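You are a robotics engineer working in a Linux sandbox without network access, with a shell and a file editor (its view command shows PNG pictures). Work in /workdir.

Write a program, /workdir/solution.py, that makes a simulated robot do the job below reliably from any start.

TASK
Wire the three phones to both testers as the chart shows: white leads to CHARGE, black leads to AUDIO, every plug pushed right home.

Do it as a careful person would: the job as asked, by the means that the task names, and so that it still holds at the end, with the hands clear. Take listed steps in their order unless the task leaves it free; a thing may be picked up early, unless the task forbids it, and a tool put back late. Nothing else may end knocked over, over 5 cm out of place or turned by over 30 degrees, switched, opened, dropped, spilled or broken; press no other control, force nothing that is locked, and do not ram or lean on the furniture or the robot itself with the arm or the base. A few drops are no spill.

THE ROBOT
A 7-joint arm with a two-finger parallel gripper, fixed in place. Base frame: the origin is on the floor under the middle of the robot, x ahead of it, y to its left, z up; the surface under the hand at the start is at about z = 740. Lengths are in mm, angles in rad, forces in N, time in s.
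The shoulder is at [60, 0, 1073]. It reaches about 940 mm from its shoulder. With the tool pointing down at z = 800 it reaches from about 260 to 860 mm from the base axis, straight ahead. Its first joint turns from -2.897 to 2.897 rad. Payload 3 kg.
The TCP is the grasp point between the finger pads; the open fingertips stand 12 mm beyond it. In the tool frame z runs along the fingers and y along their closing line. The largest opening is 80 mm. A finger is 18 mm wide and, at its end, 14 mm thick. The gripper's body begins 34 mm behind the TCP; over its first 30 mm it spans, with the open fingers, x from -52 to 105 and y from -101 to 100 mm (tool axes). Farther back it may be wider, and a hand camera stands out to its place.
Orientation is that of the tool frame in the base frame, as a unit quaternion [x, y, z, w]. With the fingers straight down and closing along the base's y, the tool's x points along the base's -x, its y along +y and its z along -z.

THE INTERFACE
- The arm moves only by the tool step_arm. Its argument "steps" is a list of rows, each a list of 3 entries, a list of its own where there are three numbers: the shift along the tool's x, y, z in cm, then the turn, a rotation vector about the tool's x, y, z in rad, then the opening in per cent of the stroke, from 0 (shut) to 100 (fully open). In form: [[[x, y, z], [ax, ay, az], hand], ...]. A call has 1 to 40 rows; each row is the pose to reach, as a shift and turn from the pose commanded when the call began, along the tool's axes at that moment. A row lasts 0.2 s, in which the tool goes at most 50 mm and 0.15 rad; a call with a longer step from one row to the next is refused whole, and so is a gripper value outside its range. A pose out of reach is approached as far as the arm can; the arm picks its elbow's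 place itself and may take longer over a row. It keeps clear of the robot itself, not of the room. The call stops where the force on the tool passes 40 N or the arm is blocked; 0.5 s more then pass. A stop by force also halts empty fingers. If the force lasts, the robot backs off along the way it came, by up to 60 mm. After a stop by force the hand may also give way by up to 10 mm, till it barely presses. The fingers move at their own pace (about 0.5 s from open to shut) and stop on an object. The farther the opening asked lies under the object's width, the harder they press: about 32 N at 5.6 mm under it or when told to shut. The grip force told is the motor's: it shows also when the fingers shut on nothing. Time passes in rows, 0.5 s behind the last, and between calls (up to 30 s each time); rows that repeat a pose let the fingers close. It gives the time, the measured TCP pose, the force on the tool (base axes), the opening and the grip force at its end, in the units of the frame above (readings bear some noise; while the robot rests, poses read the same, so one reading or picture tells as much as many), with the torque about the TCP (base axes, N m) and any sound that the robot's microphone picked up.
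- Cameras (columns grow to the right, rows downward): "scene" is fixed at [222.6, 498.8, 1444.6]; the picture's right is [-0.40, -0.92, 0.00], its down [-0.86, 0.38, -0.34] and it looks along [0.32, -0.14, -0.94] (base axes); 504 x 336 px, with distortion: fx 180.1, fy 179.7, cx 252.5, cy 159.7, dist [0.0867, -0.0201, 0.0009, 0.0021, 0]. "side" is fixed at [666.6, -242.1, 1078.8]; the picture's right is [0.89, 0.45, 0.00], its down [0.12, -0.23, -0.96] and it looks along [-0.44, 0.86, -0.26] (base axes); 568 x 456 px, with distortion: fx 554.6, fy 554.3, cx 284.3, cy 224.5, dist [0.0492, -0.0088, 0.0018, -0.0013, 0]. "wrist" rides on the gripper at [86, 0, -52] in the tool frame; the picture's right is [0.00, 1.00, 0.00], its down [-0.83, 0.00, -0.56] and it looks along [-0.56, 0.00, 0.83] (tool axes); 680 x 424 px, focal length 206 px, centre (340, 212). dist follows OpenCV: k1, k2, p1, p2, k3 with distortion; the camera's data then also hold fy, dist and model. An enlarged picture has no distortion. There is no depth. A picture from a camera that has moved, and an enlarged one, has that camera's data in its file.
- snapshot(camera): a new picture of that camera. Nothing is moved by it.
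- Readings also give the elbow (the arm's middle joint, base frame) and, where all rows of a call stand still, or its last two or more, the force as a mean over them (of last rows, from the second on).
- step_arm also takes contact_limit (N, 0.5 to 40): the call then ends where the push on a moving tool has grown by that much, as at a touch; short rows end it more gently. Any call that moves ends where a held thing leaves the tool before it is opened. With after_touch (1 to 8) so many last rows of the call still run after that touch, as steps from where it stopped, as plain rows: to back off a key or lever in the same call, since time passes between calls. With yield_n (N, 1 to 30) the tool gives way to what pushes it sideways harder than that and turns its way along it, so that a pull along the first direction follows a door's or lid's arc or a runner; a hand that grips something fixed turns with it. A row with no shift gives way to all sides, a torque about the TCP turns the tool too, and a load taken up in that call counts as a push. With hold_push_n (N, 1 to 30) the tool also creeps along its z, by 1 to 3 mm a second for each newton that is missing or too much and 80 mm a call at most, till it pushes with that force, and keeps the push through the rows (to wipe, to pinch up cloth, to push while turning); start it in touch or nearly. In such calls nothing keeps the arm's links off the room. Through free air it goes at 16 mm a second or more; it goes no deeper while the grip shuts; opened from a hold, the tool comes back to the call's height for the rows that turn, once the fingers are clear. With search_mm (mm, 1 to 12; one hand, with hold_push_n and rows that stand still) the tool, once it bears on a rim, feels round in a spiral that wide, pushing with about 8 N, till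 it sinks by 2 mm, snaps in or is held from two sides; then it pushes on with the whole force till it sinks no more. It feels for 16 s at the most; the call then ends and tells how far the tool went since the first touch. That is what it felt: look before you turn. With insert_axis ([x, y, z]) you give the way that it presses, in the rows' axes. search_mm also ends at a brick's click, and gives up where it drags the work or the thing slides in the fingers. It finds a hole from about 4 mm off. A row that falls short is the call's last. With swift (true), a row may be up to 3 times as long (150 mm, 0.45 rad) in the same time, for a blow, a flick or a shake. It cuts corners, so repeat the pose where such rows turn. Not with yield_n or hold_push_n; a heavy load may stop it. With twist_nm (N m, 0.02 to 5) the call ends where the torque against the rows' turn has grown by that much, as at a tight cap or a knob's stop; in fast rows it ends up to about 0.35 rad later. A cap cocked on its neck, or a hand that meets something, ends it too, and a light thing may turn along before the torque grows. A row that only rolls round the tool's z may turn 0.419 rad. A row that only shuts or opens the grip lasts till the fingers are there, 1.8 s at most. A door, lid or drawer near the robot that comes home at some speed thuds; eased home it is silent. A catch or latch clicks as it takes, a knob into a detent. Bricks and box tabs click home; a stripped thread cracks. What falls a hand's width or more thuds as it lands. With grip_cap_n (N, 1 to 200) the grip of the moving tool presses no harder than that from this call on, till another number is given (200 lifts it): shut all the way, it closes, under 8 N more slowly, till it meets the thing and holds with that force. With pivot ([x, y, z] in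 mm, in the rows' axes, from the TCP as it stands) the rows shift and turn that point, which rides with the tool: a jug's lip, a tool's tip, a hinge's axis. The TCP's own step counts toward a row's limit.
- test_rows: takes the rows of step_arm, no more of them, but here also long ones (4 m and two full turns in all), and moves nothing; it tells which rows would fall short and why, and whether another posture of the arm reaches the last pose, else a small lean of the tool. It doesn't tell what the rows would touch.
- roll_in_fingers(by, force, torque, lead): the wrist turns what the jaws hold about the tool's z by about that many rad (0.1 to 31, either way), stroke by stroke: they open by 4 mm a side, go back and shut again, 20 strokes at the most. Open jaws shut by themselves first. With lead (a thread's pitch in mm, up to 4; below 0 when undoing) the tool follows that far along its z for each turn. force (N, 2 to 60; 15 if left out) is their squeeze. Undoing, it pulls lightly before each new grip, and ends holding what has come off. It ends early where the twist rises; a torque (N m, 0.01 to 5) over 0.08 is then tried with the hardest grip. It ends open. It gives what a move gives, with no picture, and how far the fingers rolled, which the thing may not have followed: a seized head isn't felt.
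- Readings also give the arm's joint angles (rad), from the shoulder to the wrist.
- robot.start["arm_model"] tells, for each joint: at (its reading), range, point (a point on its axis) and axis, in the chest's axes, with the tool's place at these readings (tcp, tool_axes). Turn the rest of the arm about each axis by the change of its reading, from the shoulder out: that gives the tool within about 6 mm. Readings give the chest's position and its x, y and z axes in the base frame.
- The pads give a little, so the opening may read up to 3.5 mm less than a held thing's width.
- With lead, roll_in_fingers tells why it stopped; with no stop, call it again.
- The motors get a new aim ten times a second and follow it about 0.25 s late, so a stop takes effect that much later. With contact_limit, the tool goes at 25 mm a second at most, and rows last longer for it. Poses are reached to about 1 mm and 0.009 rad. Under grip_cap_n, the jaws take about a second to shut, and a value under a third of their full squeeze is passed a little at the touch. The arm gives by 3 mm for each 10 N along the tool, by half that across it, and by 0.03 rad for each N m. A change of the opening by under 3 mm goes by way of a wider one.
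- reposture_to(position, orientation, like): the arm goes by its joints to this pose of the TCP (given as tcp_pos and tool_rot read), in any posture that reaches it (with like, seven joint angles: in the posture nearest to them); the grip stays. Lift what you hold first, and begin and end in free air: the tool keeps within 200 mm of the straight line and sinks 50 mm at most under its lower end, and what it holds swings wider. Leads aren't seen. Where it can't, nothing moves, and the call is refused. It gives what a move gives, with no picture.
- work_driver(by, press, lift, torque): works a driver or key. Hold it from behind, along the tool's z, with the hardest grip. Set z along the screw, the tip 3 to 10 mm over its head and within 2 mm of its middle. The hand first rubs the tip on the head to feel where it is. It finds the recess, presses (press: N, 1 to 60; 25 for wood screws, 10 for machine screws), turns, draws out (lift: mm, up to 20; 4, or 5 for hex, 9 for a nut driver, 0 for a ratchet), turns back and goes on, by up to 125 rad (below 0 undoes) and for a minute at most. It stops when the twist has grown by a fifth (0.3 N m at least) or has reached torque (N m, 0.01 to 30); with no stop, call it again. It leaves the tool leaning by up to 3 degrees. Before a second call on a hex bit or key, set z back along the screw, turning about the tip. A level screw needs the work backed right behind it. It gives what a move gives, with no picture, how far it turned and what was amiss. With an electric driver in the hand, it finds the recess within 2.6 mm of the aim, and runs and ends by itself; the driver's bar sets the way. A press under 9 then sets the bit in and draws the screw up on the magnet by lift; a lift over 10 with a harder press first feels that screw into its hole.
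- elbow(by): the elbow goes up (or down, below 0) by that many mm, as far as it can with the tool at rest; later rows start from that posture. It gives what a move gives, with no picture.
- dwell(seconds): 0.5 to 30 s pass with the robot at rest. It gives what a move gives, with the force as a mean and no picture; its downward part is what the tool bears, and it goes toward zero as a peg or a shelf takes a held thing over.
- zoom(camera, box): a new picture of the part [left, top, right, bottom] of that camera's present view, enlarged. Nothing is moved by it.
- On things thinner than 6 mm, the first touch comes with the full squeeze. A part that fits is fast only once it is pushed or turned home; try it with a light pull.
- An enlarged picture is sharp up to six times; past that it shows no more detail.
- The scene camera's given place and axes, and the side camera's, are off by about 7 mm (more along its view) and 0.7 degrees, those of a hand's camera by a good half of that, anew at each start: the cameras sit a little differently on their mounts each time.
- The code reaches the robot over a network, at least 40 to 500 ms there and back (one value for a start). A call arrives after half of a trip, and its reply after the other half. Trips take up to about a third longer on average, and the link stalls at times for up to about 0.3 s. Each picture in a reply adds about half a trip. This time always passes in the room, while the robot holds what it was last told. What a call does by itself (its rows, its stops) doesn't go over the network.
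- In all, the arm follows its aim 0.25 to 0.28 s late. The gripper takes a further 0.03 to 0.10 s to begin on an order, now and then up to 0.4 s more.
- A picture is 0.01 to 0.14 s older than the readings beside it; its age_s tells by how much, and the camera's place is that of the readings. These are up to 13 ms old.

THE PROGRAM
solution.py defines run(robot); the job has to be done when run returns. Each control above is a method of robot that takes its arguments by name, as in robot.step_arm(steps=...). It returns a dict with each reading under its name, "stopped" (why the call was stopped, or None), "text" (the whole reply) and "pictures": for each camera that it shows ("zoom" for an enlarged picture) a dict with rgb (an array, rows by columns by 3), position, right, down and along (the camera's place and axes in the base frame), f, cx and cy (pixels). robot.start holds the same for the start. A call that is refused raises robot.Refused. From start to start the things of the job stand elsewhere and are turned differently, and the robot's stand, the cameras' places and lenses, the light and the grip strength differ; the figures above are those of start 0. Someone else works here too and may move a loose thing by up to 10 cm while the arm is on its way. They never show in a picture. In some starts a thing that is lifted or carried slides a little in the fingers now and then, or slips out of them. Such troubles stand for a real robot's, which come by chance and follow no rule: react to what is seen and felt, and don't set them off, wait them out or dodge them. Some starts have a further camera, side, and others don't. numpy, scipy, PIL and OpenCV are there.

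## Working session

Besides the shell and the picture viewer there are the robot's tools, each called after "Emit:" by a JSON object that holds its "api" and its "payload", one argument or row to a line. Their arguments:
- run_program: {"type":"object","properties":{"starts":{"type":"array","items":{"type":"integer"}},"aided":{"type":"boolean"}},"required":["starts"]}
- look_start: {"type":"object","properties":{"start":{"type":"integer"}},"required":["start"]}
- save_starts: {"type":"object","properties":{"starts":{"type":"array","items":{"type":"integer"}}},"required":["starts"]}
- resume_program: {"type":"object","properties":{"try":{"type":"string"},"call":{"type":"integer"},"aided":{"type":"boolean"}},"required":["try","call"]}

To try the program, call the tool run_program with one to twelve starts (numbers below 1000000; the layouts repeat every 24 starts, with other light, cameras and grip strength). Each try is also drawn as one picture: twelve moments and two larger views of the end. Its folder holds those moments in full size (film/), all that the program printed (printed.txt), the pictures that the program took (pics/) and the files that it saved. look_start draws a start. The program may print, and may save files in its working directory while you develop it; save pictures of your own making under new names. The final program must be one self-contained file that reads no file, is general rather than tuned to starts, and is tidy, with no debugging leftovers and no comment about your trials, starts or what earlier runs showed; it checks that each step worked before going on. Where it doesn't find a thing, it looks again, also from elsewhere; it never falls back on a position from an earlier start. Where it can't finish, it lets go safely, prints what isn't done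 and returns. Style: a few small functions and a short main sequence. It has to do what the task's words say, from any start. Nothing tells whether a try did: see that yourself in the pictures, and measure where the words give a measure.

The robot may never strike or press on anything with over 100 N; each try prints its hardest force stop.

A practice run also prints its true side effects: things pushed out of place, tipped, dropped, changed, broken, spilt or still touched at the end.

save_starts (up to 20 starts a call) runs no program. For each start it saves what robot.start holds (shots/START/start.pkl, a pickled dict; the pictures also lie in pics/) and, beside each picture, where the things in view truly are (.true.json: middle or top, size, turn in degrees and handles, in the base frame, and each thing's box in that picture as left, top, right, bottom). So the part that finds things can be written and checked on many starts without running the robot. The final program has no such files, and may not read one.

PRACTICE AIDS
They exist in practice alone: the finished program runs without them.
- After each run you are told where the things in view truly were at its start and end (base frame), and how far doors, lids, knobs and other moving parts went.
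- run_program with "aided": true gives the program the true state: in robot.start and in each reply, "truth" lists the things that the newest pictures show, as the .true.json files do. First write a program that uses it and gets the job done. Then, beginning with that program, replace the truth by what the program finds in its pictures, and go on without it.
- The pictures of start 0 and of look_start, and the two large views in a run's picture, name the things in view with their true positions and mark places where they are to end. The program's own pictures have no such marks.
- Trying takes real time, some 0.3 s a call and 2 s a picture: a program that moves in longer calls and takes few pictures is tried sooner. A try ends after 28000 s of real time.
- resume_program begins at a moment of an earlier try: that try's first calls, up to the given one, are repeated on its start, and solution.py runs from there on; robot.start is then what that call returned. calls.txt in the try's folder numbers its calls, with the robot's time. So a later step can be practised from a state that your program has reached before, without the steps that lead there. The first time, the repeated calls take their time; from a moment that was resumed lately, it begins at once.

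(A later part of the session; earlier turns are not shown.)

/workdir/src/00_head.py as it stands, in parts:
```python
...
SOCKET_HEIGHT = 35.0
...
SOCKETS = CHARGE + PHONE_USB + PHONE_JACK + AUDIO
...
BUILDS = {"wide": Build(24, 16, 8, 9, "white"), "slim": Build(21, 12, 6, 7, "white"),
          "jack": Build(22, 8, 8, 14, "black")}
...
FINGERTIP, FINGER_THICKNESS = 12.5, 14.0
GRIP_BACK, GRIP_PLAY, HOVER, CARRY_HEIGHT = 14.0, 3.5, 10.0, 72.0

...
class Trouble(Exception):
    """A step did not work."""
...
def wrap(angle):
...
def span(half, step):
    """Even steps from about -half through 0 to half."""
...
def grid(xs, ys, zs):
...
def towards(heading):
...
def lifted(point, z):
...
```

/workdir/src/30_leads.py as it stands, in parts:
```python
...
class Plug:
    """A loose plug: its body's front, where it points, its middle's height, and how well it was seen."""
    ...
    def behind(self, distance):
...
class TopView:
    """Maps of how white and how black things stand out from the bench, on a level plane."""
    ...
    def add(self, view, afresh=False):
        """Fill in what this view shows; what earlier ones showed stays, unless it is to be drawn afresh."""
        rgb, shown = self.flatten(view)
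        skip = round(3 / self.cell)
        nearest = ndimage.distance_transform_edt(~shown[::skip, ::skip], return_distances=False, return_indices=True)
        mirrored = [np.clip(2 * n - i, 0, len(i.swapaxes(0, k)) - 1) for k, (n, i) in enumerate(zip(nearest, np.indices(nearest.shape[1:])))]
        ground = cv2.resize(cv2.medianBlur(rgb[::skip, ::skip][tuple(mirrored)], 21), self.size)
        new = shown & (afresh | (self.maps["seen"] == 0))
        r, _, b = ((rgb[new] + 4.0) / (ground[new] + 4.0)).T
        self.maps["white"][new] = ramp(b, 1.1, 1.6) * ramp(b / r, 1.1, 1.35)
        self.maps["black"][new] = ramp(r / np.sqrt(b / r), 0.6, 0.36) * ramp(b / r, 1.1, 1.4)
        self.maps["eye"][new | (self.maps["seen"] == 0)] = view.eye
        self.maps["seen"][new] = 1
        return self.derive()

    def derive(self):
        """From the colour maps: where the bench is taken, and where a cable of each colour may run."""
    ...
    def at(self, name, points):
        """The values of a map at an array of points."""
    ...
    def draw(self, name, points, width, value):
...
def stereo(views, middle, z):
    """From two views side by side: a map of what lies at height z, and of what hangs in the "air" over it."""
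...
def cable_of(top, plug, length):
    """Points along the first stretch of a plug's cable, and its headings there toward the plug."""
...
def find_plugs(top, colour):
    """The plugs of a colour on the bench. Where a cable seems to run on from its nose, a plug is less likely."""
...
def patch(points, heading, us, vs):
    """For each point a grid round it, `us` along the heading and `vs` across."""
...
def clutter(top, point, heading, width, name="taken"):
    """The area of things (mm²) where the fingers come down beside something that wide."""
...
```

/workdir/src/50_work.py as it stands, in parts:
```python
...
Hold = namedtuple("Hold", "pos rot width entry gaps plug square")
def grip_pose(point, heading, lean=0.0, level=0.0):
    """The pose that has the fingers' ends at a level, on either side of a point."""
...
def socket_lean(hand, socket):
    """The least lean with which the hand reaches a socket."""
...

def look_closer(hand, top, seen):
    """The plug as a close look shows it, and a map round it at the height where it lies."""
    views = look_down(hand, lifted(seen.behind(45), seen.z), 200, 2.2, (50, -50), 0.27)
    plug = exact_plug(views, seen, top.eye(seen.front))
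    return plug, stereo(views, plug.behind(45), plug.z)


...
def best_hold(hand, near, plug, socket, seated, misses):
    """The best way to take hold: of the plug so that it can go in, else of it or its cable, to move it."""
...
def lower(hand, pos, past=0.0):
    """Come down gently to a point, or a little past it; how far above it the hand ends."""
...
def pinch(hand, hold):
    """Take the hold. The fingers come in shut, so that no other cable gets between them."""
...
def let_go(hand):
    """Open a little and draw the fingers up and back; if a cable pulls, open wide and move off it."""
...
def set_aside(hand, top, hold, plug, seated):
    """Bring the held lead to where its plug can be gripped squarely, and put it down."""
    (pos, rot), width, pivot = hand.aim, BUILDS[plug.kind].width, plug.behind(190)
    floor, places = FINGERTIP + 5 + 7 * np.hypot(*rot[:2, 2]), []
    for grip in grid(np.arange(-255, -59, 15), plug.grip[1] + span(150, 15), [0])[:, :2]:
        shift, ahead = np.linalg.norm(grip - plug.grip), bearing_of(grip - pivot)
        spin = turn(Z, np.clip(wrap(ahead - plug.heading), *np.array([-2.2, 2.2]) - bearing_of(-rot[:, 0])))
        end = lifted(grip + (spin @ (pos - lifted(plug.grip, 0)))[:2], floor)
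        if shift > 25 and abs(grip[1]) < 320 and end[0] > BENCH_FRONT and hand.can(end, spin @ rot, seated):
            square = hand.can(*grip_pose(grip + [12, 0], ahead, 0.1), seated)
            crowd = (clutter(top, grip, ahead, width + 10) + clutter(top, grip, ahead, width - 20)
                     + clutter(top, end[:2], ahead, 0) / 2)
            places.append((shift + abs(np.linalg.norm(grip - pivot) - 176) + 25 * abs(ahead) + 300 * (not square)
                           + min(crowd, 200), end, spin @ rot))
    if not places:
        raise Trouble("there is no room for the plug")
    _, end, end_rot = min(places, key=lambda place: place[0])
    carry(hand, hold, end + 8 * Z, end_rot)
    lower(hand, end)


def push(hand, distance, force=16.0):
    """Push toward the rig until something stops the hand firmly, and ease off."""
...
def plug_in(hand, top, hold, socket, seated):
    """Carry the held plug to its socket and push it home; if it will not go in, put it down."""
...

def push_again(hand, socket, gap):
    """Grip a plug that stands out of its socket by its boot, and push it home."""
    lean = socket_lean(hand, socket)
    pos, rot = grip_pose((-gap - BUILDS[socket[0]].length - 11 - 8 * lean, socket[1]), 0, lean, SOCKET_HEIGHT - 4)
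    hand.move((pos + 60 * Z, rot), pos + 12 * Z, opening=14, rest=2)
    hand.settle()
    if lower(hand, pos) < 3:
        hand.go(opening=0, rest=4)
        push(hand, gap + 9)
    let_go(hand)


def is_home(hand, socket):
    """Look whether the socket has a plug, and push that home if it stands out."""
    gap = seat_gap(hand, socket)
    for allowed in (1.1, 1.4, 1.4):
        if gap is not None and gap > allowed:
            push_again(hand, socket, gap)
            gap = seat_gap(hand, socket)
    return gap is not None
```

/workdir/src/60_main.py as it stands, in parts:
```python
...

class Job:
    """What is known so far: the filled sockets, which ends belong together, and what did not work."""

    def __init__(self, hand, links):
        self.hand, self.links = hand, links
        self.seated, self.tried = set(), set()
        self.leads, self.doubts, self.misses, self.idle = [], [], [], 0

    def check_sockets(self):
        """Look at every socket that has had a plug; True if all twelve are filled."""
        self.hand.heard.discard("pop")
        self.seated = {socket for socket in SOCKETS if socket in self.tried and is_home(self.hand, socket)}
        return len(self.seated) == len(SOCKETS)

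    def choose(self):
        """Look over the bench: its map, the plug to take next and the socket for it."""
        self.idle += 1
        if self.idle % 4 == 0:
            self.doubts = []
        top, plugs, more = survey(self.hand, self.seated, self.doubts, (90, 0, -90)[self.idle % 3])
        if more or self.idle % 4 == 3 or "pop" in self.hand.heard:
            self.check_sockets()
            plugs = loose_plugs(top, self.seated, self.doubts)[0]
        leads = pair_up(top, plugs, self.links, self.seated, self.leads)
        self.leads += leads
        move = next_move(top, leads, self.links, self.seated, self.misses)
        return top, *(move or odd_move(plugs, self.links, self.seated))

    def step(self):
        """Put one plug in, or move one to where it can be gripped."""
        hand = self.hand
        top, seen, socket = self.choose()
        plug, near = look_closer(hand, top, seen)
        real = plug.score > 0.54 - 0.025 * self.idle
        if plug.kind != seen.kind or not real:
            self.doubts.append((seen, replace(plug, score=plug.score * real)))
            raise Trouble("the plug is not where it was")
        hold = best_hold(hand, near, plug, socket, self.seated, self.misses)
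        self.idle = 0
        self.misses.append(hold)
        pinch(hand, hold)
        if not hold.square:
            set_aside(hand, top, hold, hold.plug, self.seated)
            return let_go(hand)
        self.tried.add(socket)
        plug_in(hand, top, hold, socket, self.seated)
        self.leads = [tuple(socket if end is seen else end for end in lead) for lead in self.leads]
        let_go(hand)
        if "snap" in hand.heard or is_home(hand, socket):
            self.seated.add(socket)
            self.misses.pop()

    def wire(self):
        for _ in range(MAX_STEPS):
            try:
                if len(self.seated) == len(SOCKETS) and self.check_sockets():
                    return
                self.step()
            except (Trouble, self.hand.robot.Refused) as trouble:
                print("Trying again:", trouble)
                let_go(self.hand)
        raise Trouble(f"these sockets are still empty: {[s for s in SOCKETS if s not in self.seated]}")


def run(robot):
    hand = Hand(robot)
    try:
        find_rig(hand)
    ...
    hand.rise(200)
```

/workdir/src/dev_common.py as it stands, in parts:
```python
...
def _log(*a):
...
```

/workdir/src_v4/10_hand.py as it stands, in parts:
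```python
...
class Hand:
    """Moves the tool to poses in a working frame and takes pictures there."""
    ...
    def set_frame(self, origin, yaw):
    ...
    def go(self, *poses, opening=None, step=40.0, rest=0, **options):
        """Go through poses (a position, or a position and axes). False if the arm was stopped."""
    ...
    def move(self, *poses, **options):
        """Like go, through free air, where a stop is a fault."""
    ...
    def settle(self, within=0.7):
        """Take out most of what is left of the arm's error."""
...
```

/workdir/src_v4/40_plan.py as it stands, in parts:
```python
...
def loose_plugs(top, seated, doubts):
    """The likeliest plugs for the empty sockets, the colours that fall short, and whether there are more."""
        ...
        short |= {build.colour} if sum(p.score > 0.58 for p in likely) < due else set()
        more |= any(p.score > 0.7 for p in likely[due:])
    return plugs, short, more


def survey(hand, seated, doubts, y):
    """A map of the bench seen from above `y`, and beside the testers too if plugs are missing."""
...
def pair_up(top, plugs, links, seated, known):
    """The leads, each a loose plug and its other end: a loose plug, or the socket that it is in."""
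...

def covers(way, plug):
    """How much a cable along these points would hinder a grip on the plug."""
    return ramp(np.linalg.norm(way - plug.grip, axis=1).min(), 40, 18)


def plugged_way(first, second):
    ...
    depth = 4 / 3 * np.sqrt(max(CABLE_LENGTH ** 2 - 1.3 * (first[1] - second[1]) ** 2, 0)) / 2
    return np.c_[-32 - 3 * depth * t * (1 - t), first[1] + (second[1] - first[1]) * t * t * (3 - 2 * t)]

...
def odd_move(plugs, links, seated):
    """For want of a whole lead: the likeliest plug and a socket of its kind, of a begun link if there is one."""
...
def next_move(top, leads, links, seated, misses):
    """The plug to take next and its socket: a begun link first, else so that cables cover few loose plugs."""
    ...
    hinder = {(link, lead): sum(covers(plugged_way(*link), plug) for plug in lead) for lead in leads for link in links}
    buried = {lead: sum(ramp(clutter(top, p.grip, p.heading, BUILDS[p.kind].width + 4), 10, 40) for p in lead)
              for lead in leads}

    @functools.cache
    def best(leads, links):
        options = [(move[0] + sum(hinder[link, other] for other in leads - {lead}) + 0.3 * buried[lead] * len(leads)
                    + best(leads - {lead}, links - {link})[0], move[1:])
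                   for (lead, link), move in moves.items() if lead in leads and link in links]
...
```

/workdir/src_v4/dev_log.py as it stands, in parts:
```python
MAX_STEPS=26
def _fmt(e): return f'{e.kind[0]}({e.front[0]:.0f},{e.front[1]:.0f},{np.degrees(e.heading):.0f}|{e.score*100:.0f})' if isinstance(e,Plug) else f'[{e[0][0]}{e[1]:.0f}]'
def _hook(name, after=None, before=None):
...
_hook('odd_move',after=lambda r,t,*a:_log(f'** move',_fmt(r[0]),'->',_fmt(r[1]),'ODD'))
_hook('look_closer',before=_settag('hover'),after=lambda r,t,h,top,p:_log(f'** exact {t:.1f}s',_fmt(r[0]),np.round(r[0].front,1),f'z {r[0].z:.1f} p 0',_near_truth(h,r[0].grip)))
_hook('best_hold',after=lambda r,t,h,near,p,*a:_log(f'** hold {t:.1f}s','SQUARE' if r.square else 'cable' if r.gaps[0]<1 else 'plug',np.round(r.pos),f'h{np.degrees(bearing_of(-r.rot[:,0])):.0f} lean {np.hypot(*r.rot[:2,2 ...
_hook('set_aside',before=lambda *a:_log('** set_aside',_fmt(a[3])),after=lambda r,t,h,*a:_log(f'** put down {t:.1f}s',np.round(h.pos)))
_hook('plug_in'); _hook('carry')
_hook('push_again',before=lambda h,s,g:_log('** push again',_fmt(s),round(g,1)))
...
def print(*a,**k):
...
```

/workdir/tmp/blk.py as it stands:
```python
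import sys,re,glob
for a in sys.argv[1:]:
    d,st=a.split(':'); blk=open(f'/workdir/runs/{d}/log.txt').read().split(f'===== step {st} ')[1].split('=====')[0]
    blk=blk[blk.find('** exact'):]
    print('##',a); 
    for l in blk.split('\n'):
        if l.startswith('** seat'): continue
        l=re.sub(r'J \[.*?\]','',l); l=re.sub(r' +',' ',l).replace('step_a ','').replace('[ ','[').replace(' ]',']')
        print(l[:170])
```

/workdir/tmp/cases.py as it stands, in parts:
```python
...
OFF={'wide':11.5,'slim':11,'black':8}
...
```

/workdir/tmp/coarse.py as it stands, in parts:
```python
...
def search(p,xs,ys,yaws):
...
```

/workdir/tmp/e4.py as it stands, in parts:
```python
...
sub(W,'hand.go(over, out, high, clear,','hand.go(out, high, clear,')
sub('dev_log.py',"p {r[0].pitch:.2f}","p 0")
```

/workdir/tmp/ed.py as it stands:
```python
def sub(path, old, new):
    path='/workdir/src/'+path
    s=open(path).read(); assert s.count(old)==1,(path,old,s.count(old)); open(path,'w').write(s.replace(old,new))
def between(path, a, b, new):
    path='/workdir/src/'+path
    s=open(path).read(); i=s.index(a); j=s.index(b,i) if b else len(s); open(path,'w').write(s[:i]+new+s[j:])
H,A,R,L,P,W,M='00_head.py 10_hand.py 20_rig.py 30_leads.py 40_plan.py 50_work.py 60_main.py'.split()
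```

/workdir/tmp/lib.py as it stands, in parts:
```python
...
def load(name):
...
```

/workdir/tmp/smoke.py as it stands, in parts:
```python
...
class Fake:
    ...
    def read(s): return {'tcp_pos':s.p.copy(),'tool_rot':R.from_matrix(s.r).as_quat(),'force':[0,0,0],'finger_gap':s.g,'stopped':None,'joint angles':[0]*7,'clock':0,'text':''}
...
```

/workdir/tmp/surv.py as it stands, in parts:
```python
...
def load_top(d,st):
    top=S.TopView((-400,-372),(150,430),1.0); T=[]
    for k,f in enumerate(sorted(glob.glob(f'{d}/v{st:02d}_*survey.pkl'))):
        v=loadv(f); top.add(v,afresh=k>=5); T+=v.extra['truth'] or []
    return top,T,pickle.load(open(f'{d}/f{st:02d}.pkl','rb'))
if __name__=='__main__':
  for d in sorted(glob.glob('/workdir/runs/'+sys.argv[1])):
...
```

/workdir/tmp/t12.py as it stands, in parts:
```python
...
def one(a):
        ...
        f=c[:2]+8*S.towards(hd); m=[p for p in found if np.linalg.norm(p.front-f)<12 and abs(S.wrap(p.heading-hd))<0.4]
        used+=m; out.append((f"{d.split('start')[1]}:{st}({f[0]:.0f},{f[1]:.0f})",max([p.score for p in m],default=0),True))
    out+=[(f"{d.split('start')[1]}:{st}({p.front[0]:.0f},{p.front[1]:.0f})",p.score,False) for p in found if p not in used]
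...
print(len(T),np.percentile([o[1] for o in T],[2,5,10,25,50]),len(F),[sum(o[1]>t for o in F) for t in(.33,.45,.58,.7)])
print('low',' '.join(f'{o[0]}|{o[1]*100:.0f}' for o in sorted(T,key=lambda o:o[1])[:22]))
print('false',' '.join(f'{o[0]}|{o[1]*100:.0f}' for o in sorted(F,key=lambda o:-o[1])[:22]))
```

View /tmp/a.png

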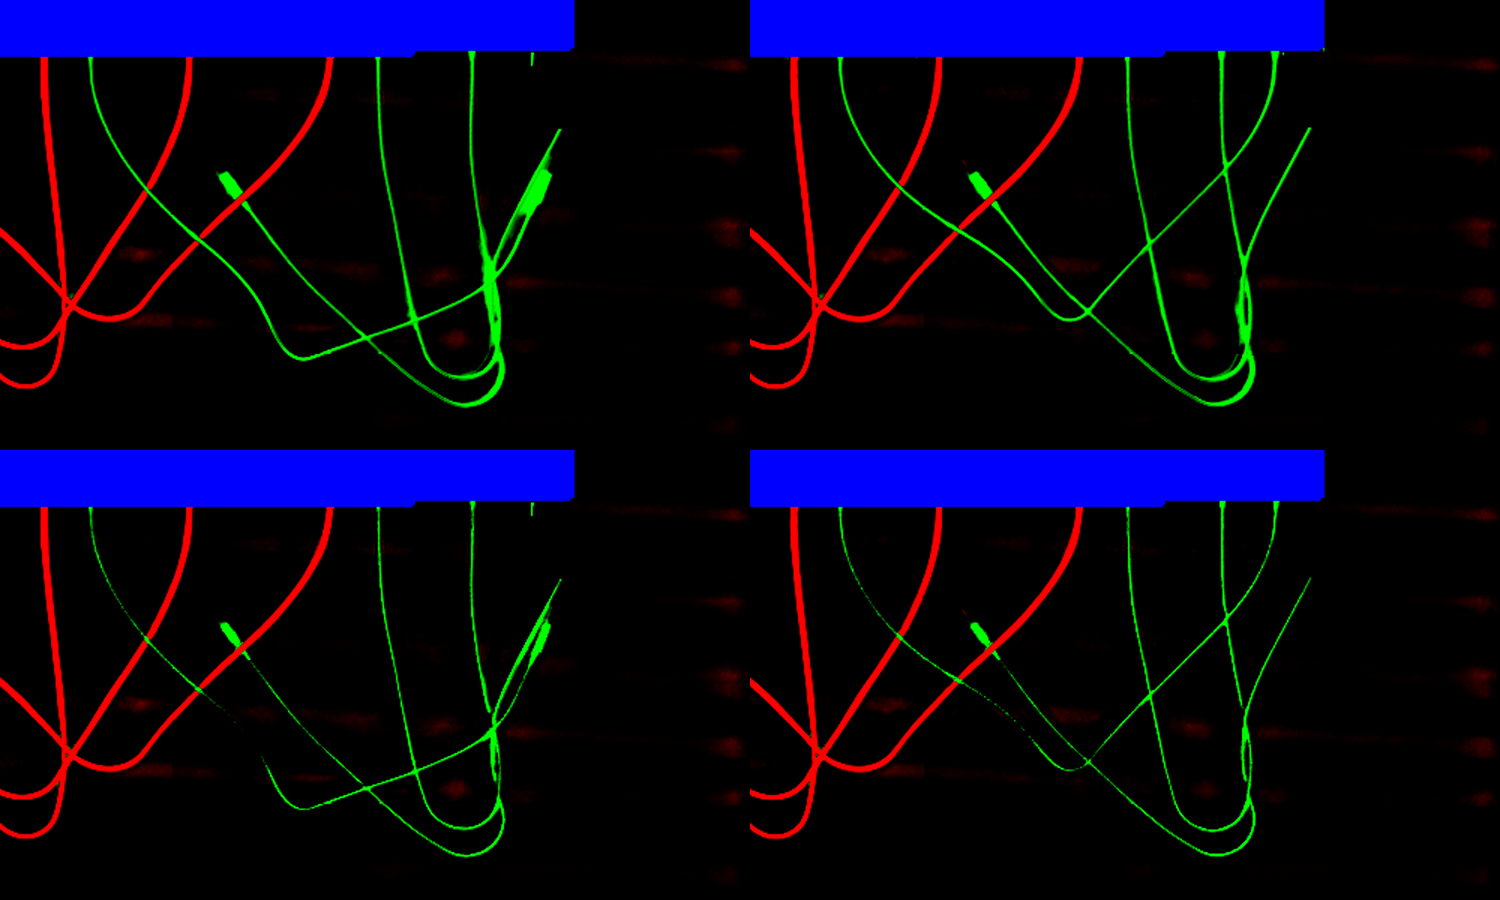

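```bash
cd /workdir/tmp && cat > mk14.py <<'E'
from surv import *
from multiprocessing import Pool
import inspect,textwrap
cv2.setNumThreads(1)
src=open('/workdir/src/30_leads.py').read()
src=src.replace('''        self.maps["seen"][new] = 1
''','''        self.maps["seen"][new] = 1
        for k,v in (('r',r),('b',b)): self.maps.setdefault(k,np.ones_like(self.maps['seen']))[new]=v
''')
exec(src,S.__dict__)
def one(a):
    d,st=a; top,T,fr=load_top(d,st); tr=[]
    for n,c,hd,tilt in T:
        if not (c[2]>30 and c[0]>-15) and all(np.linalg.norm(c-t[1])>3 for t in tr): tr.append((n,c,hd))
    eyes,idx=np.unique(top.maps['eye'][::4,::4].reshape(-1,3),axis=0,return_inverse=True)
    return dict(name=f"{d.split('start')[1]}:{st}",r=np.float16(top.maps['r']),b=np.float16(top.maps['b']),seen=np.uint8(top.maps['seen']),eyes=eyes,idx=np.uint8(idx).reshape(top.maps['eye'][::4,::4].shape[:2]),truth=tr)
C=[(d,st) for d in sorted(glob.glob('/workdir/runs/01[89]_start*')) for st in (2,5,8,11,13,15,18,21) if glob.glob(f'{d}/v{st:02d}_*survey.pkl')]
with Pool(2) as p: O=p.map(one,C)
pickle.dump(O,open('/tmp/surv.pkl','wb')); print(len(O))
E
python mk14.py; cat > t14.py <<'E'
from surv import *
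from multiprocessing import Pool
cv2.setNumThreads(1)
ramp=S.ramp
R=pickle.load(open('/tmp/surv.pkl','rb'))
dil=lambda m,n=3:cv2.dilate(np.float32(m),cv2.getStructuringElement(cv2.MORPH_ELLIPSE,(n,n)))
V={'old':lambda r,b:ramp(r/np.sqrt(b/r),0.54,0.3),
   'wide':lambda r,b:ramp(r/np.sqrt(b/r),0.6,0.36)*ramp(b/r,1.1,1.4),
   'soft':lambda r,b:ramp(r/np.sqrt(b/r),0.6,0.36)*ramp(b/r,0.98,1.2),
   'dil':lambda r,b:ramp(r/np.sqrt(b/r),0.6,0.36)*dil(ramp(b/r,1.05,1.3)),
   'half':lambda r,b:ramp(r/np.sqrt(b/r),0.58,0.34)*(0.5+0.5*ramp(b/r,1.05,1.3)),
   'pow':lambda r,b:ramp(r/(b/r),0.54,0.28),
   'pow2':lambda r,b:ramp(r/(b/r)**2,0.48,0.2),
   'pow3':lambda r,b:ramp(r/(b/r)**3,0.44,0.16),
}
def mktop(c,name):
    top=S.TopView((-400,-372),(150,430),1.0); r,b=np.float32(c['r']),np.float32(c['b'])
    top.maps['seen']=np.float32(c['seen']); top.maps['black']=np.float32(V[name](r,b)*c['seen']); top.maps['white']=np.float32(ramp(b,1.1,1.6)*ramp(b/r,1.1,1.35)*c['seen'])
    top.maps['eye']=c['eyes'][c['idx']].repeat(4,0).repeat(4,1)[:r.shape[0],:r.shape[1]]
    return top.derive()
def one(a):
    c=R[a[0]]; top=mktop(c,a[1]); found=S.find_plugs(top,COL); out=[];used=[]
    for n,cc,hd in c['truth']:
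        if (n=='black')!=(COL=='black'): continue
        f=cc[:2]+OFF[n]*S.towards(hd); m=[p for p in found if np.linalg.norm(p.front-f)<12 and abs(S.wrap(p.heading-hd))<0.4]
        used+=m; out.append((f"{c['name']}({f[0]:.0f},{f[1]:.0f})",max([p.score for p in m],default=0),True))
    return out+[(f"{c['name']}({p.front[0]:.0f},{p.front[1]:.0f})",p.score,False) for p in found if p not in used and p.front[1]>-240]
COL=os.environ.get('COL','black')
if __name__=='__main__':
  for name in sys.argv[1:]:
    with Pool(2) as p: O=sum(p.map(one,[(k,name) for k in range(len(R))]),[])
    T=[o for o in O if o[2]]; F=[o for o in O if not o[2]]
    print(name,len(T),'missed',sum(o[1]==0 for o in T),np.percentile([o[1] for o in T],[5,10,25,50]),'false',[int(sum(t<o[1]<0.72 for o in F)) for t in(0,.4,.5,.6)])
    print('   ',' '.join(f'{o[0]}|{o[1]*100:.0f}' for o in sorted(T,key=lambda o:o[1])[:12]))
E
time python t14.py old wide soft dil half pow pow2 pow3
```

```text
141
old 245 missed 24 [0.   0.29 0.78 0.88] false [243, 70, 23, 2]
    27:8(-71,-143)|0 27:11(-71,-143)|0 27:13(-71,-143)|0 28:11(-15,-18)|0 28:15(-15,-18)|0 28:21(-16,-18)|0 31:11(-51,-156)|0 31:11(-52,-182)|0 31:13(-52,-182)|0 39:8(-94,-25)|0 39:11(-76,-28)|0 45:5(-19,-70)|0
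wide 245 missed 20 [0.   0.46 0.64 0.82] false [65, 19, 10, 3]
    27:11(-71,-143)|0 28:15(-15,-18)|0 28:21(-16,-18)|0 39:8(-94,-25)|0 43:11(-93,-27)|0 43:13(-88,-19)|0 43:15(-88,-19)|0 45:5(-19,-70)|0 45:8(-19,-70)|0 45:11(-19,-70)|0 45:13(-19,-70)|0 45:15(-14,-67)|0
soft 245 missed 15 [0.   0.49 0.81 0.88] false [136, 42, 9, 5]
    27:11(-71,-143)|0 28:15(-15,-18)|0 39:8(-94,-25)|0 39:11(-76,-28)|0 45:5(-19,-70)|0 45:8(-19,-70)|0 45:11(-19,-70)|0 45:13(-19,-70)|0 45:15(-14,-67)|0 45:18(-13,-74)|0 45:21(-13,-74)|0 55:8(-20,-160)|0
dil 245 missed 17 [0.   0.46 0.81 0.91] false [248, 89, 29, 5]
    27:11(-71,-143)|0 31:8(-45,-165)|0 39:8(-94,-25)|0 39:11(-76,-28)|0 45:5(-19,-70)|0 45:8(-19,-70)|0 45:11(-19,-70)|0 45:13(-19,-70)|0 45:15(-14,-67)|0 45:18(-13,-74)|0 45:21(-13,-74)|0 55:8(-20,-160)|0
half 245 missed 16 [0.   0.46 0.72 0.82] false [147, 30, 14, 8]
    28:11(-15,-18)|0 28:15(-15,-18)|0 39:8(-94,-25)|0 39:11(-76,-28)|0 45:5(-19,-70)|0 45:8(-19,-70)|0 45:11(-19,-70)|0 45:13(-19,-70)|0 45:15(-14,-67)|0 45:18(-13,-74)|0 45:21(-13,-74)|0 55:8(-32,-173)|0
pow 245 missed 21 [0.   0.41 0.75 0.87] false [301, 108, 31, 5]
    27:11(-71,-143)|0 27:13(-71,-143)|0 31:5(-28,-143)|0 31:8(-28,-143)|0 31:11(-51,-156)|0 31:11(-52,-182)|0 39:8(-94,-25)|0 39:11(-80,-48)|0 45:5(-19,-70)|0 45:8(-19,-70)|0 45:11(-19,-70)|0 45:13(-19,-70)|0
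pow2 245 missed 18 [0.   0.47 0.76 0.84] false [266, 96, 29, 4]
    27:11(-71,-143)|0 31:8(-28,-143)|0 31:11(-51,-156)|0 31:21(-36,-270)|0 39:11(-80,-48)|0 45:5(-19,-70)|0 45:8(-19,-70)|0 45:11(-19,-70)|0 45:13(-19,-70)|0 45:15(-14,-67)|0 45:18(-13,-74)|0 45:21(-13,-74)|0
pow3 245 missed 16 [0.   0.52 0.71 0.78] false [1474, 459, 148, 35]
    27:11(-71,-143)|0 31:21(-36,-270)|0 39:5(-92,-79)|0 45:5(-19,-70)|0 45:8(-19,-70)|0 45:11(-19,-70)|0 45:13(-19,-70)|0 45:15(-14,-67)|0 45:18(-13,-74)|0 45:21(-13,-74)|0 55:5(-27,-142)|0 55:8(-32,-173)|0
real	4m31.676s
user	6m49.360s
sys	0m23.321s
```

```bash
cd /workdir/tmp && python - <<'E'
from ed import *
sub(L,'ramp(b / r, 1.1, 1.4)','ramp(b / r, 0.98, 1.2)')
E
grep -h '\*\* frame' ../runs/01[89]*/log.txt | sed 's/.*\] \[/[/' | sort -u | tr '\n' ' '; echo; python near.py /tmp/a.png 019_start45:8 019_start46:13 019_start46:17 019_start46:18 019_start55:7 019_start62:11;  python blk.py 019_start45:8 | cut -c1-150 | head -24;  python blk.py 019_start46:13 | cut -c1-150
```

```text
[-591.79  -52.94  333.  ] [-592.39 -101.81  333.2 ] [-592.44 -151.96  332.8 ] [-592.59  -52.06  333.1 ] [-592.59 -152.07  333.  ] [-624.56 -110.45  332.9 ] [-624.59 -110.24  332.9 ] [-641.76 -117.52  333.  ] [-641.91 -102.5   332.8 ] [-641.93 -102.83  333.1 ] [-642.18 -202.04  333.1 ] [-642.22  -52.45  333.  ] [-642.22 -302.84  333.  ] [-642.36 -152.38  333.  ] [-642.39 -151.74  333.  ] [-642.45 -151.83  332.9 ] [-642.48 -152.67  332.9 ] [-642.51 -252.42  332.9 ] [-674.64 -109.48  332.9 ] [-692.07 -102.88  333.  ] [-692.16 -202.43  332.9 ] [-692.35  -52.53  333.2 ] [-692.37 -150.91  333.2 ] [-724.61 -110.    333.2 ] 
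## 019_start45:8
** exact 0.7s s(-44,25,1|100) [-44.3 24.9] z 2.0 p 0 TRUE slim front [-44.6 24.8] z3.0 h1 tilt90
** hold 0.3s SQUARE [-58. 25. 14.] h1 lean 0.0 skew 0.00 w12.0 entry [0. 16.] clutter 5
282 t475 n4 pos [-58.4 42.2 65.9] h1 F [0.6 -0.4 1.] gap 0.0 
283 t478 n10 contact=8 pos [-58.2 25. 23.5] h1 F [0.8 -0.4 0.4] gap 0.0 
284 t479 n3 pos [-58. 24.9 23.5] h1 F [0.2 -0.2 0.1] gap 19.0 
285 t481 n6 contact=3 pos [-57.4 25.8 19.9] h1 F [0.4 -0.1 0.1] gap 19.0 touch 
286 t482 n3 pos [-58.7 25.1 23.3] h1 F [-0.1 0.1 -0.] gap 27.9 
287 t483 n6 contact=3 pos [-57.5 24.8 19.9] h1 F [0.7 -1.1 1.1] gap 27.9 touch 
288 t485 n3 pos [-57.5 24.8 23.4] h1 F [0.2 0. 0.2] gap 37.0 
289 t486 n6 contact=3 pos [-57.5 24.8 20.3] h1 F [0.4 0.8 0.2] gap 37.0 touch 
!! pinch: the fingers came down on something
PRINT Trying again: the fingers came down on something
290 t487 n3 pos [-62.2 25.1 35.8] h1 F [-0.9 -0.5 -0.3] gap 37.0 
291 t488 n1 pos [-62.2 25.2 35.9] h1 F [0.2 -0.2 -0.1] gap 34.8 
292 t492 n7 contact=6 pos [-62.5 25.5 99.4] h1 F [-0.5 -0.9 0.6] gap 34.8 

## 019_start46:13
** exact 0.8s w(-25,305,-16|92) [-25.1 305.1] z 2.7 p 0 TRUE wide front [-24.9 305.8] z4.0 h-16 tilt90
** hold 0.4s cable [-125. 342. 12.] h-27 lean 0.0 skew 0.00 w3.3 entry [8. 20.] clutter 0
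448 t876 n5 pos [-116.9 363.4 62.6] h-27 F [0.4 -0.1 0.2] gap 0.0 
449 t880 n10 contact=8 pos [-124.6 341.2 21.3] h-27 F [-0.6 0.4 0.7] gap 0.0 
450 t882 n3 pos [-124.1 340.5 21.6] h-27 F [-0.1 -0. -0.1] gap 10.0 
451 t883 n3 pos [-125.2 342. 22.9] h-27 F [0.3 0.5 0.1] gap 10.0 
452 t885 n8 contact=3 pos [-125.2 343.4 12.6] h-27 F [-0.3 -0.6 -0.4] gap 10.0 
453 t887 n1 pos [-125.2 343.3 12.4] h-27 F [-0.1 0. 0.6] gap 10.0 
454 t889 n5 pos [-125.2 343.3 12.4] h-27 F [0. -0. -0.1] gap 1.8 
** gripped gap 1.8 above -0.1 
** set_aside w(-25,305,-16|92)
456 t891 n2 pos [-126.6 342.1 21.7] h-27 F [-0.6 0.1 -0.1] gap 1.8 
457 t899 n12 contact=8 pos [-147.4 323.6 26.5] h-46 F [0.4 0.3 0.4] gap 1.8 
458 t901 n5 contact=3 pos [-146.8 323.3 18.] h-46 F [-0.1 0.5 0.3] gap 1.8 
** put down 0.4s [-147. 323. 18.]
459 t902 n3 pos [-146.6 323.3 18.2] h-46 F [0.2 0.1 0.2] gap 5.8 
460 t904 n3 pos [-151.7 325.1 34.9] h-46 F [0.1 -0.7 -0.2] gap 5.8 
461 t905 n1 pos [-151.6 325. 34.7] h-46 F [0. 0.2 -0.1] gap 34.4 
462 t908 n7 contact=6 pos [-151.3 323.3 101.9] h-46 F [0.1 0.6 -1.] gap 34.4 
```

View /tmp/a.png

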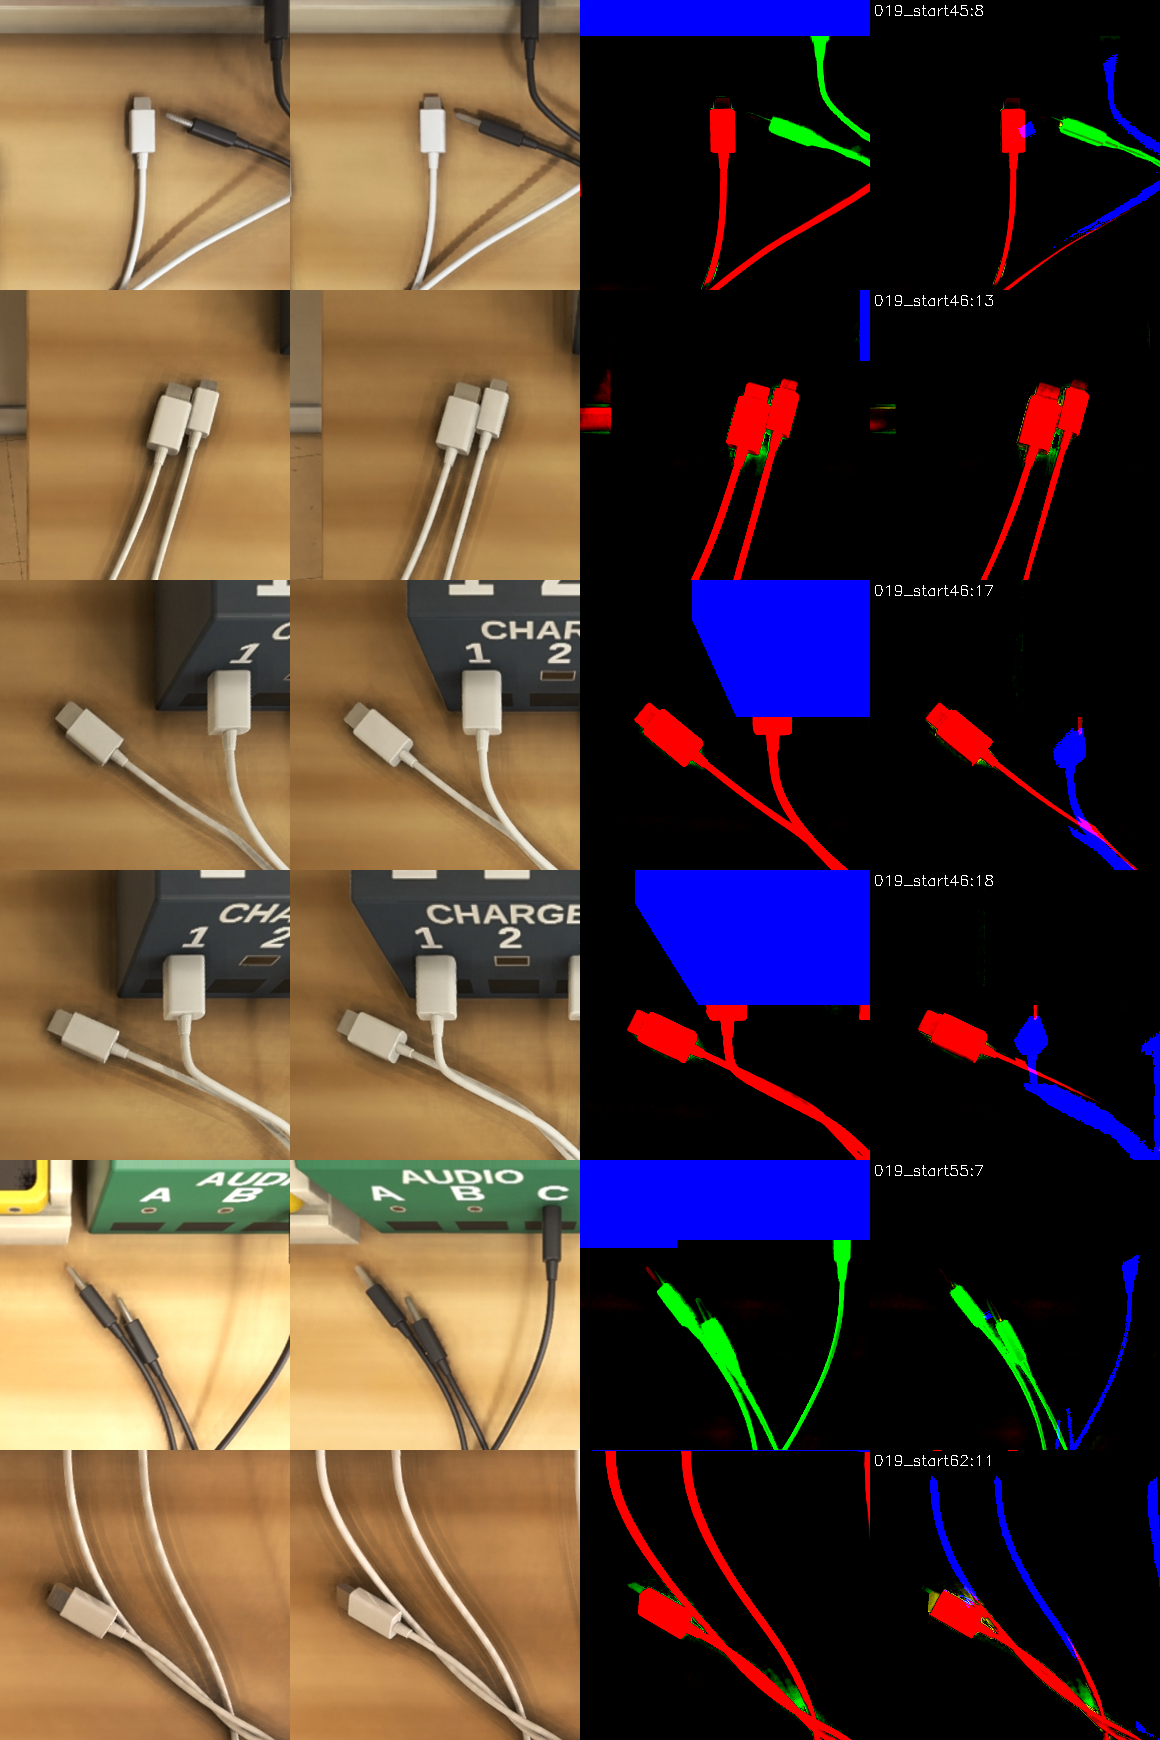

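```bash
cd /workdir/tmp && python - <<'E'
from ed import *
# ordering
sub(P,'''def covers(way, plug):
    """How much a cable along these points would hinder a grip on the plug."""
    return ramp(np.linalg.norm(way - plug.grip, axis=1).min(), 40, 18)
''','''def covers(way, plug, clear=40):
    """How much a cable along these points would hinder a grip on the plug."""
    return ramp(np.linalg.norm(way - plug.grip, axis=1).min(), clear, 0.45 * clear)
''')
sub(P,'''    return np.c_[-32 - 3 * depth * t * (1 - t), first[1] + (second[1] - first[1]) * t * t * (3 - 2 * t)]''',
'''    loop = np.c_[-32 - 3 * depth * t * (1 - t), first[1] + (second[1] - first[1]) * t * t * (3 - 2 * t)]
    return np.r_[[(-12, first[1])], loop, [(-12, second[1])]]''')
between(P,'    buried = {lead','    @functools.cache','''    lying = {lead: np.vstack([np.r_[np.linspace(p.behind(-12), p.root, 9), cable_of(top, p, 150)[0]] for p in lead])
             for lead in leads}
    beside = {(other, lead): sum(covers(lying[other], plug, 26) for plug in lead) for lead in leads for other in leads}

''')
sub(P,'''sum(hinder[link, other] for other in leads - {lead}) + 0.3 * buried[lead] * len(leads)
                    + best(''','''sum(hinder[link, other] + beside[other, lead] for other in leads - {lead})
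                    + best(''')
# tips
sub(P,'''        more |= any(p.score > 0.7 for p in likely[due:])
''','''        more |= any(p.score > 0.7 for p in likely[due:])
''')
sub(W,'''def look_closer(hand, top, seen):
    """The plug as a close look shows it, and a map round it at the height where it lies."""''','''def look_closer(hand, top, seen, plugs):
    """The plug as a close look shows it, and a map round it, with the others' metal tips drawn in."""''')
sub(W,'''    return plug, stereo(views, plug.behind(45), plug.z)
''','''    near = stereo(views, plug.behind(45), plug.z)
    for other in plugs:
        if other is not seen and other.score > 0.5:
            near.draw("taken", [other.front, other.behind(2 - BUILDS[other.kind].tip)], 4, 1)
    return plug, near
''')
# set aside
sub(W,'''    floor, places = FINGERTIP + 5 + 7 * np.hypot(*rot[:2, 2]), []
''','''    floor, places = FINGERTIP + 5 + 7 * np.hypot(*rot[:2, 2]), []
    trailing = ramp(np.linalg.norm(pos[:2] - plug.grip), 20, 60)
    top.draw("taken", [plug.front, plug.root], width + 3, 0)
''')
sub(W,'''            crowd = (clutter(top, grip, ahead, width + 10) + clutter(top, grip, ahead, width - 20)
                     + clutter(top, end[:2], ahead, 0) / 2)
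''','''            swept = top.at("taken", patch(np.linspace(plug.grip, grip, int(shift)), plug.heading, span(12, 1), [0])).sum()
            crowd = (clutter(top, grip, ahead, width + 10) + clutter(top, grip, ahead, width - 20)
                     + clutter(top, end[:2], ahead, 0) / 2 + trailing * swept)
''')
between(W,'def push_again','def is_home','''def grip_boot(hand, socket, gap):
    """Grip the plug in a socket by its boot; True if the fingers have it."""
    lean = socket_lean(hand, socket)
    pos, rot = grip_pose((-gap - BUILDS[socket[0]].length - 11 - 8 * lean, socket[1]), 0, lean, SOCKET_HEIGHT - 4)
    hand.move((pos + 60 * Z, rot), pos + 12 * Z, opening=14, rest=2)
    hand.settle()
    return lower(hand, pos) < 3 and hand.go(opening=0, rest=4) and hand.gap > 0.8


def push_again(hand, socket, gap):
    """Push home a plug that stands out of its socket."""
    if grip_boot(hand, socket, gap):
        push(hand, gap + 9)
    let_go(hand)


def draw_out(hand, top, socket):
    """Unplug a lead and lift it, which draws its other end out into the open; gives the hold on it."""
    spots = grid([-190], socket[1] + span(195, 15), [0])[:, :2]
    spots = spots[abs(spots[:, 1]) < 280]
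    spot = spots[top.at("taken", patch(spots, 0, span(70, 2), span(44, 2))).sum(1).argmin()]
    if not grip_boot(hand, socket, 0):
        raise Trouble("the plug in the socket could not be gripped")
    out, rot = hand.aim[0] - 35 * X, hand.aim[1]
    hand.move(out, step=3)
    clear = lifted(out - 20 * X, CARRY_HEIGHT)
    hand.go(clear, lifted(spot, CARRY_HEIGHT), lifted(spot, DRAW_HEIGHT), step=20, contact_limit=8)
    hand.move(clear, out, step=15, rest=2)
    return Hold(out, rot, 0, np.zeros(3), None, Plug(socket[0], np.array([-35, socket[1]]), 0.0, SOCKET_HEIGHT), True)


''')
sub(H,'GRIP_BACK, GRIP_PLAY, HOVER, CARRY_HEIGHT = 14.0, 3.5, 10.0, 72.0','GRIP_BACK, GRIP_PLAY, HOVER, CARRY_HEIGHT, DRAW_HEIGHT = 14.0, 3.5, 10.0, 72.0, 390.0')
between(M,'class Job','def run(','''class Job:
    """What is known so far: the filled sockets, which ends belong together, and what did not work."""

    def __init__(self, hand, links):
        self.hand, self.links = hand, links
        self.seated, self.tried = set(), set()
        self.leads, self.doubts, self.misses = [], [], []
        self.idle = self.stalled = 0  # steps since a plug was last taken, and since one last went in

    def check_sockets(self):
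        """Look at every socket that has had a plug; True if all twelve are filled."""
        self.hand.heard.discard("pop")
        self.seated = {socket for socket in SOCKETS if socket in self.tried and is_home(self.hand, socket)}
        return len(self.seated) == len(SOCKETS)

    def look_over(self):
        """A map of the bench, and the loose plugs on it."""
        self.idle, self.stalled = self.idle + 1, self.stalled + 1
        if self.idle % 4 == 0:
            self.doubts = []
        top, plugs, more = survey(self.hand, self.seated, self.doubts, (90, 0, -90)[self.idle % 3])
        if more or self.idle % 4 == 3 or "pop" in self.hand.heard:
            self.check_sockets()
            plugs = loose_plugs(top, self.seated, self.doubts)[0]
        return top, plugs

    def take(self, top, seen, plugs, socket):
        """Look closely at a plug and take hold of it."""
        plug, near = look_closer(self.hand, top, seen, plugs)
        real = plug.score > 0.54 - 0.025 * self.idle
        if plug.kind != seen.kind or not real:
            self.doubts.append((seen, replace(plug, score=plug.score * real)))
            raise Trouble("the plug is not where it was")
        hold = best_hold(self.hand, near, plug, socket, self.seated, self.misses)
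        self.idle = 0
        self.misses.append(hold)
        pinch(self.hand, hold)
        return hold

    def seat(self, top, hold, socket):
        """Put the held plug into its socket, let go and see that it is in."""
        self.tried.add(socket)
        self.seated.discard(socket)
        plug_in(self.hand, top, hold, socket, self.seated)
        let_go(self.hand)
        if "snap" not in self.hand.heard and not is_home(self.hand, socket):
            raise Trouble("the plug did not stay in")
        self.seated.add(socket)

    def step(self):
        """Put one plug in, or bring one to where it can be gripped."""
        top, plugs = self.look_over()
        begun = [a for link in self.links for a, b in (link, link[::-1]) if a in self.seated and b not in self.seated]
        if begun and self.stalled % 5 == 0:
            socket = begun[self.stalled // 5 % len(begun)]
            return self.seat(top, draw_out(self.hand, top, socket), socket)
        leads = pair_up(top, plugs, self.links, self.seated, self.leads)
        self.leads += leads
        seen, socket = (next_move(top, leads, self.links, self.seated, self.misses)
                        or odd_move(plugs, self.links, self.seated))
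        hold = self.take(top, seen, plugs, socket)
        if hold.square:
            self.seat(top, hold, socket)
            self.leads = [tuple(socket if end is seen else end for end in lead) for lead in self.leads]
            self.misses.pop()
            self.stalled = 0
        else:
            set_aside(self.hand, top, hold, hold.plug, self.seated)
            let_go(self.hand)

    def wire(self):
        for _ in range(MAX_STEPS):
            try:
                if len(self.seated) == len(SOCKETS) and self.check_sockets():
                    return
                self.step()
            except (Trouble, self.hand.robot.Refused) as trouble:
                print("Trying again:", trouble)
                let_go(self.hand)
        raise Trouble(f"these sockets are still empty: {[s for s in SOCKETS if s not in self.seated]}")


''')
sub('dev_log.py','MAX_STEPS=26','MAX_STEPS=34')
sub('dev_log.py','after=lambda r,t,h,top,p:_log(f\'** exact','after=lambda r,t,h,top,p,*a:_log(f\'** exact')
sub('dev_log.py',"_hook('plug_in'); _hook('carry')","_hook('plug_in'); _hook('carry'); _hook('draw_out',before=lambda h,top,s:_log('** draw out',_fmt(s)))")
E
cat > mkresume.py <<'E'
# python mkresume.py RUN STEP NSTEPS [stalled]: writes src/dev_resume.py, prints the call number
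import sys,re,pickle,glob,numpy as np
d=glob.glob('/workdir/runs/'+sys.argv[1])[0]; st=int(sys.argv[2])
o,a,m,sh,seated=pickle.load(open(f'{d}/f{st:02d}.pkl','rb'))
call=re.search(rf'===== step {st} call (\d+)',open(d+'/log.txt').read())[1]
open('/workdir/src/dev_resume.py','w').write(f'''
MAX_STEPS={sys.argv[3]}
def run(robot):
    robot.start.setdefault("arm_model",dict(point=[[0,0,0]])); robot.start.setdefault("chest position",[0,0,0])
    hand=Hand(robot); hand.set_frame(np.array({o.tolist()}),{np.arctan2(a[1,0],a[0,0])}); hand.mount=np.array({m.tolist()}); hand.shoulder=np.array({sh.tolist()})
    job=Job(hand,[(('wide', 166.0), ('slim', 89.0)), (('wide', 230.0), ('slim', 3.0)), (('wide', 198.0), ('slim', -83.0)), (('jack', -198.0), ('jack', 62.0)), (('jack', -230.0), ('jack', -24.0)), (('jack', -166.0), ('jack', -110.0))])
    job.seated={seated or 'set()'}; job.tried=set(job.seated); job.stalled={sys.argv[4] if len(sys.argv)>4 else 0}
    try: job.wire(); print("All twelve plugs are home.")
    except Trouble as t: print("Not done:",t)
''')
print(d,call)
E
python mkresume.py 019_start45 18 4 4; cd ..; ./build.sh dev_common dev_log dev_resume; sed -n '615,622p' runs/019_start45/calls.txt | cut -c1-150
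```

```text
/workdir/runs/019_start45 618
615 992.2 s step_arm
616 993.5 s step_arm
617 994.5 s step_arm
618 996.7 s step_arm
619 998.7 s step_arm
620 998.8 s zoom
621 999.1 s zoom
622 999.4 s zoom
```

Emit:
{"api": "resume_program", "payload": {
  "try": "019_start45",
  "call": 618,
  "aided": true
}}

```text
start 45: the program ran to its end; ended at 1312 s after 198 calls; force stops 2, the hardest at 47 N; side effects: none; picture: runs/020_start45/film.png
truly, at the start (base frame, mm): white usb lead middle [72.0, 630.0, 742.0]; wide white plug middle [120.0, 747.0, 744.0], turned -32.0 degrees; slim white plug middle [156.0, 725.0, 743.0], turned -32.0 degrees; white usb lead middle [108.0, 571.0, 742.0]; wide white plug middle [176.0, 678.0, 744.0], turned -42.0 degrees; slim white plug middle [207.0, 650.0, 743.0], turned -42.0 degrees; white usb lead middle [175.0, 537.0, 742.0]; wide white plug middle [249.0, 640.0, 744.0], turned -45.0 degrees; slim white plug middle [278.0, 611.0, 743.0], turned -45.0 degrees; black audio lead middle [239.0, 474.0, 744.0]; black plug middle [298.0, 587.0, 744.0], turned -37.0 degrees; black plug middle [332.0, 562.0, 744.0], turned -37.0 degrees; black audio lead middle [192.0, 429.0, 742.0]; black plug middle [289.0, 517.0, 744.0], turned -57.0 degrees; black plug middle [312.0, 481.0, 744.0], turned -57.0 degrees; black audio lead middle [464.0, 302.0, 742.0]
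truly, at the end (base frame, mm): white usb lead middle [208.0, 605.0, 758.0]; wide white plug middle [188.0, 764.0, 775.0], turned -43.0 degrees; slim white plug middle [387.0, 566.0, 775.0], turned -45.0 degrees; white usb lead middle [108.0, 572.0, 742.0]; wide white plug middle [176.0, 678.0, 744.0], turned -42.0 degrees; slim white plug middle [207.0, 650.0, 743.0], turned -42.0 degrees; white usb lead middle [145.0, 621.0, 750.0]; wide white plug middle [165.0, 787.0, 775.0], turned -45.0 degrees; slim white plug middle [279.0, 611.0, 743.0], turned -45.0 degrees; black audio lead middle [331.0, 490.0, 765.0]; black plug middle [347.0, 610.0, 775.0], turned -45.0 degrees; black plug middle [378.0, 572.0, 753.0], turned 78.0 degrees; black audio lead middle [343.0, 442.0, 754.0]; black plug middle [447.0, 510.0, 775.0], turned -45.0 degrees; black plug middle [408.0, 549.0, 775.0], turned -44.0 degrees; black audio lead middle [464.0, 302.0, 742.0]
4 steps: Not done: these sockets are still empty: [('wide', 166.0), ('slim', 89.0), ('slim', 3.0), ('jack', 62.0), ('jack', -198.0), ('jack', -230.0)]
```

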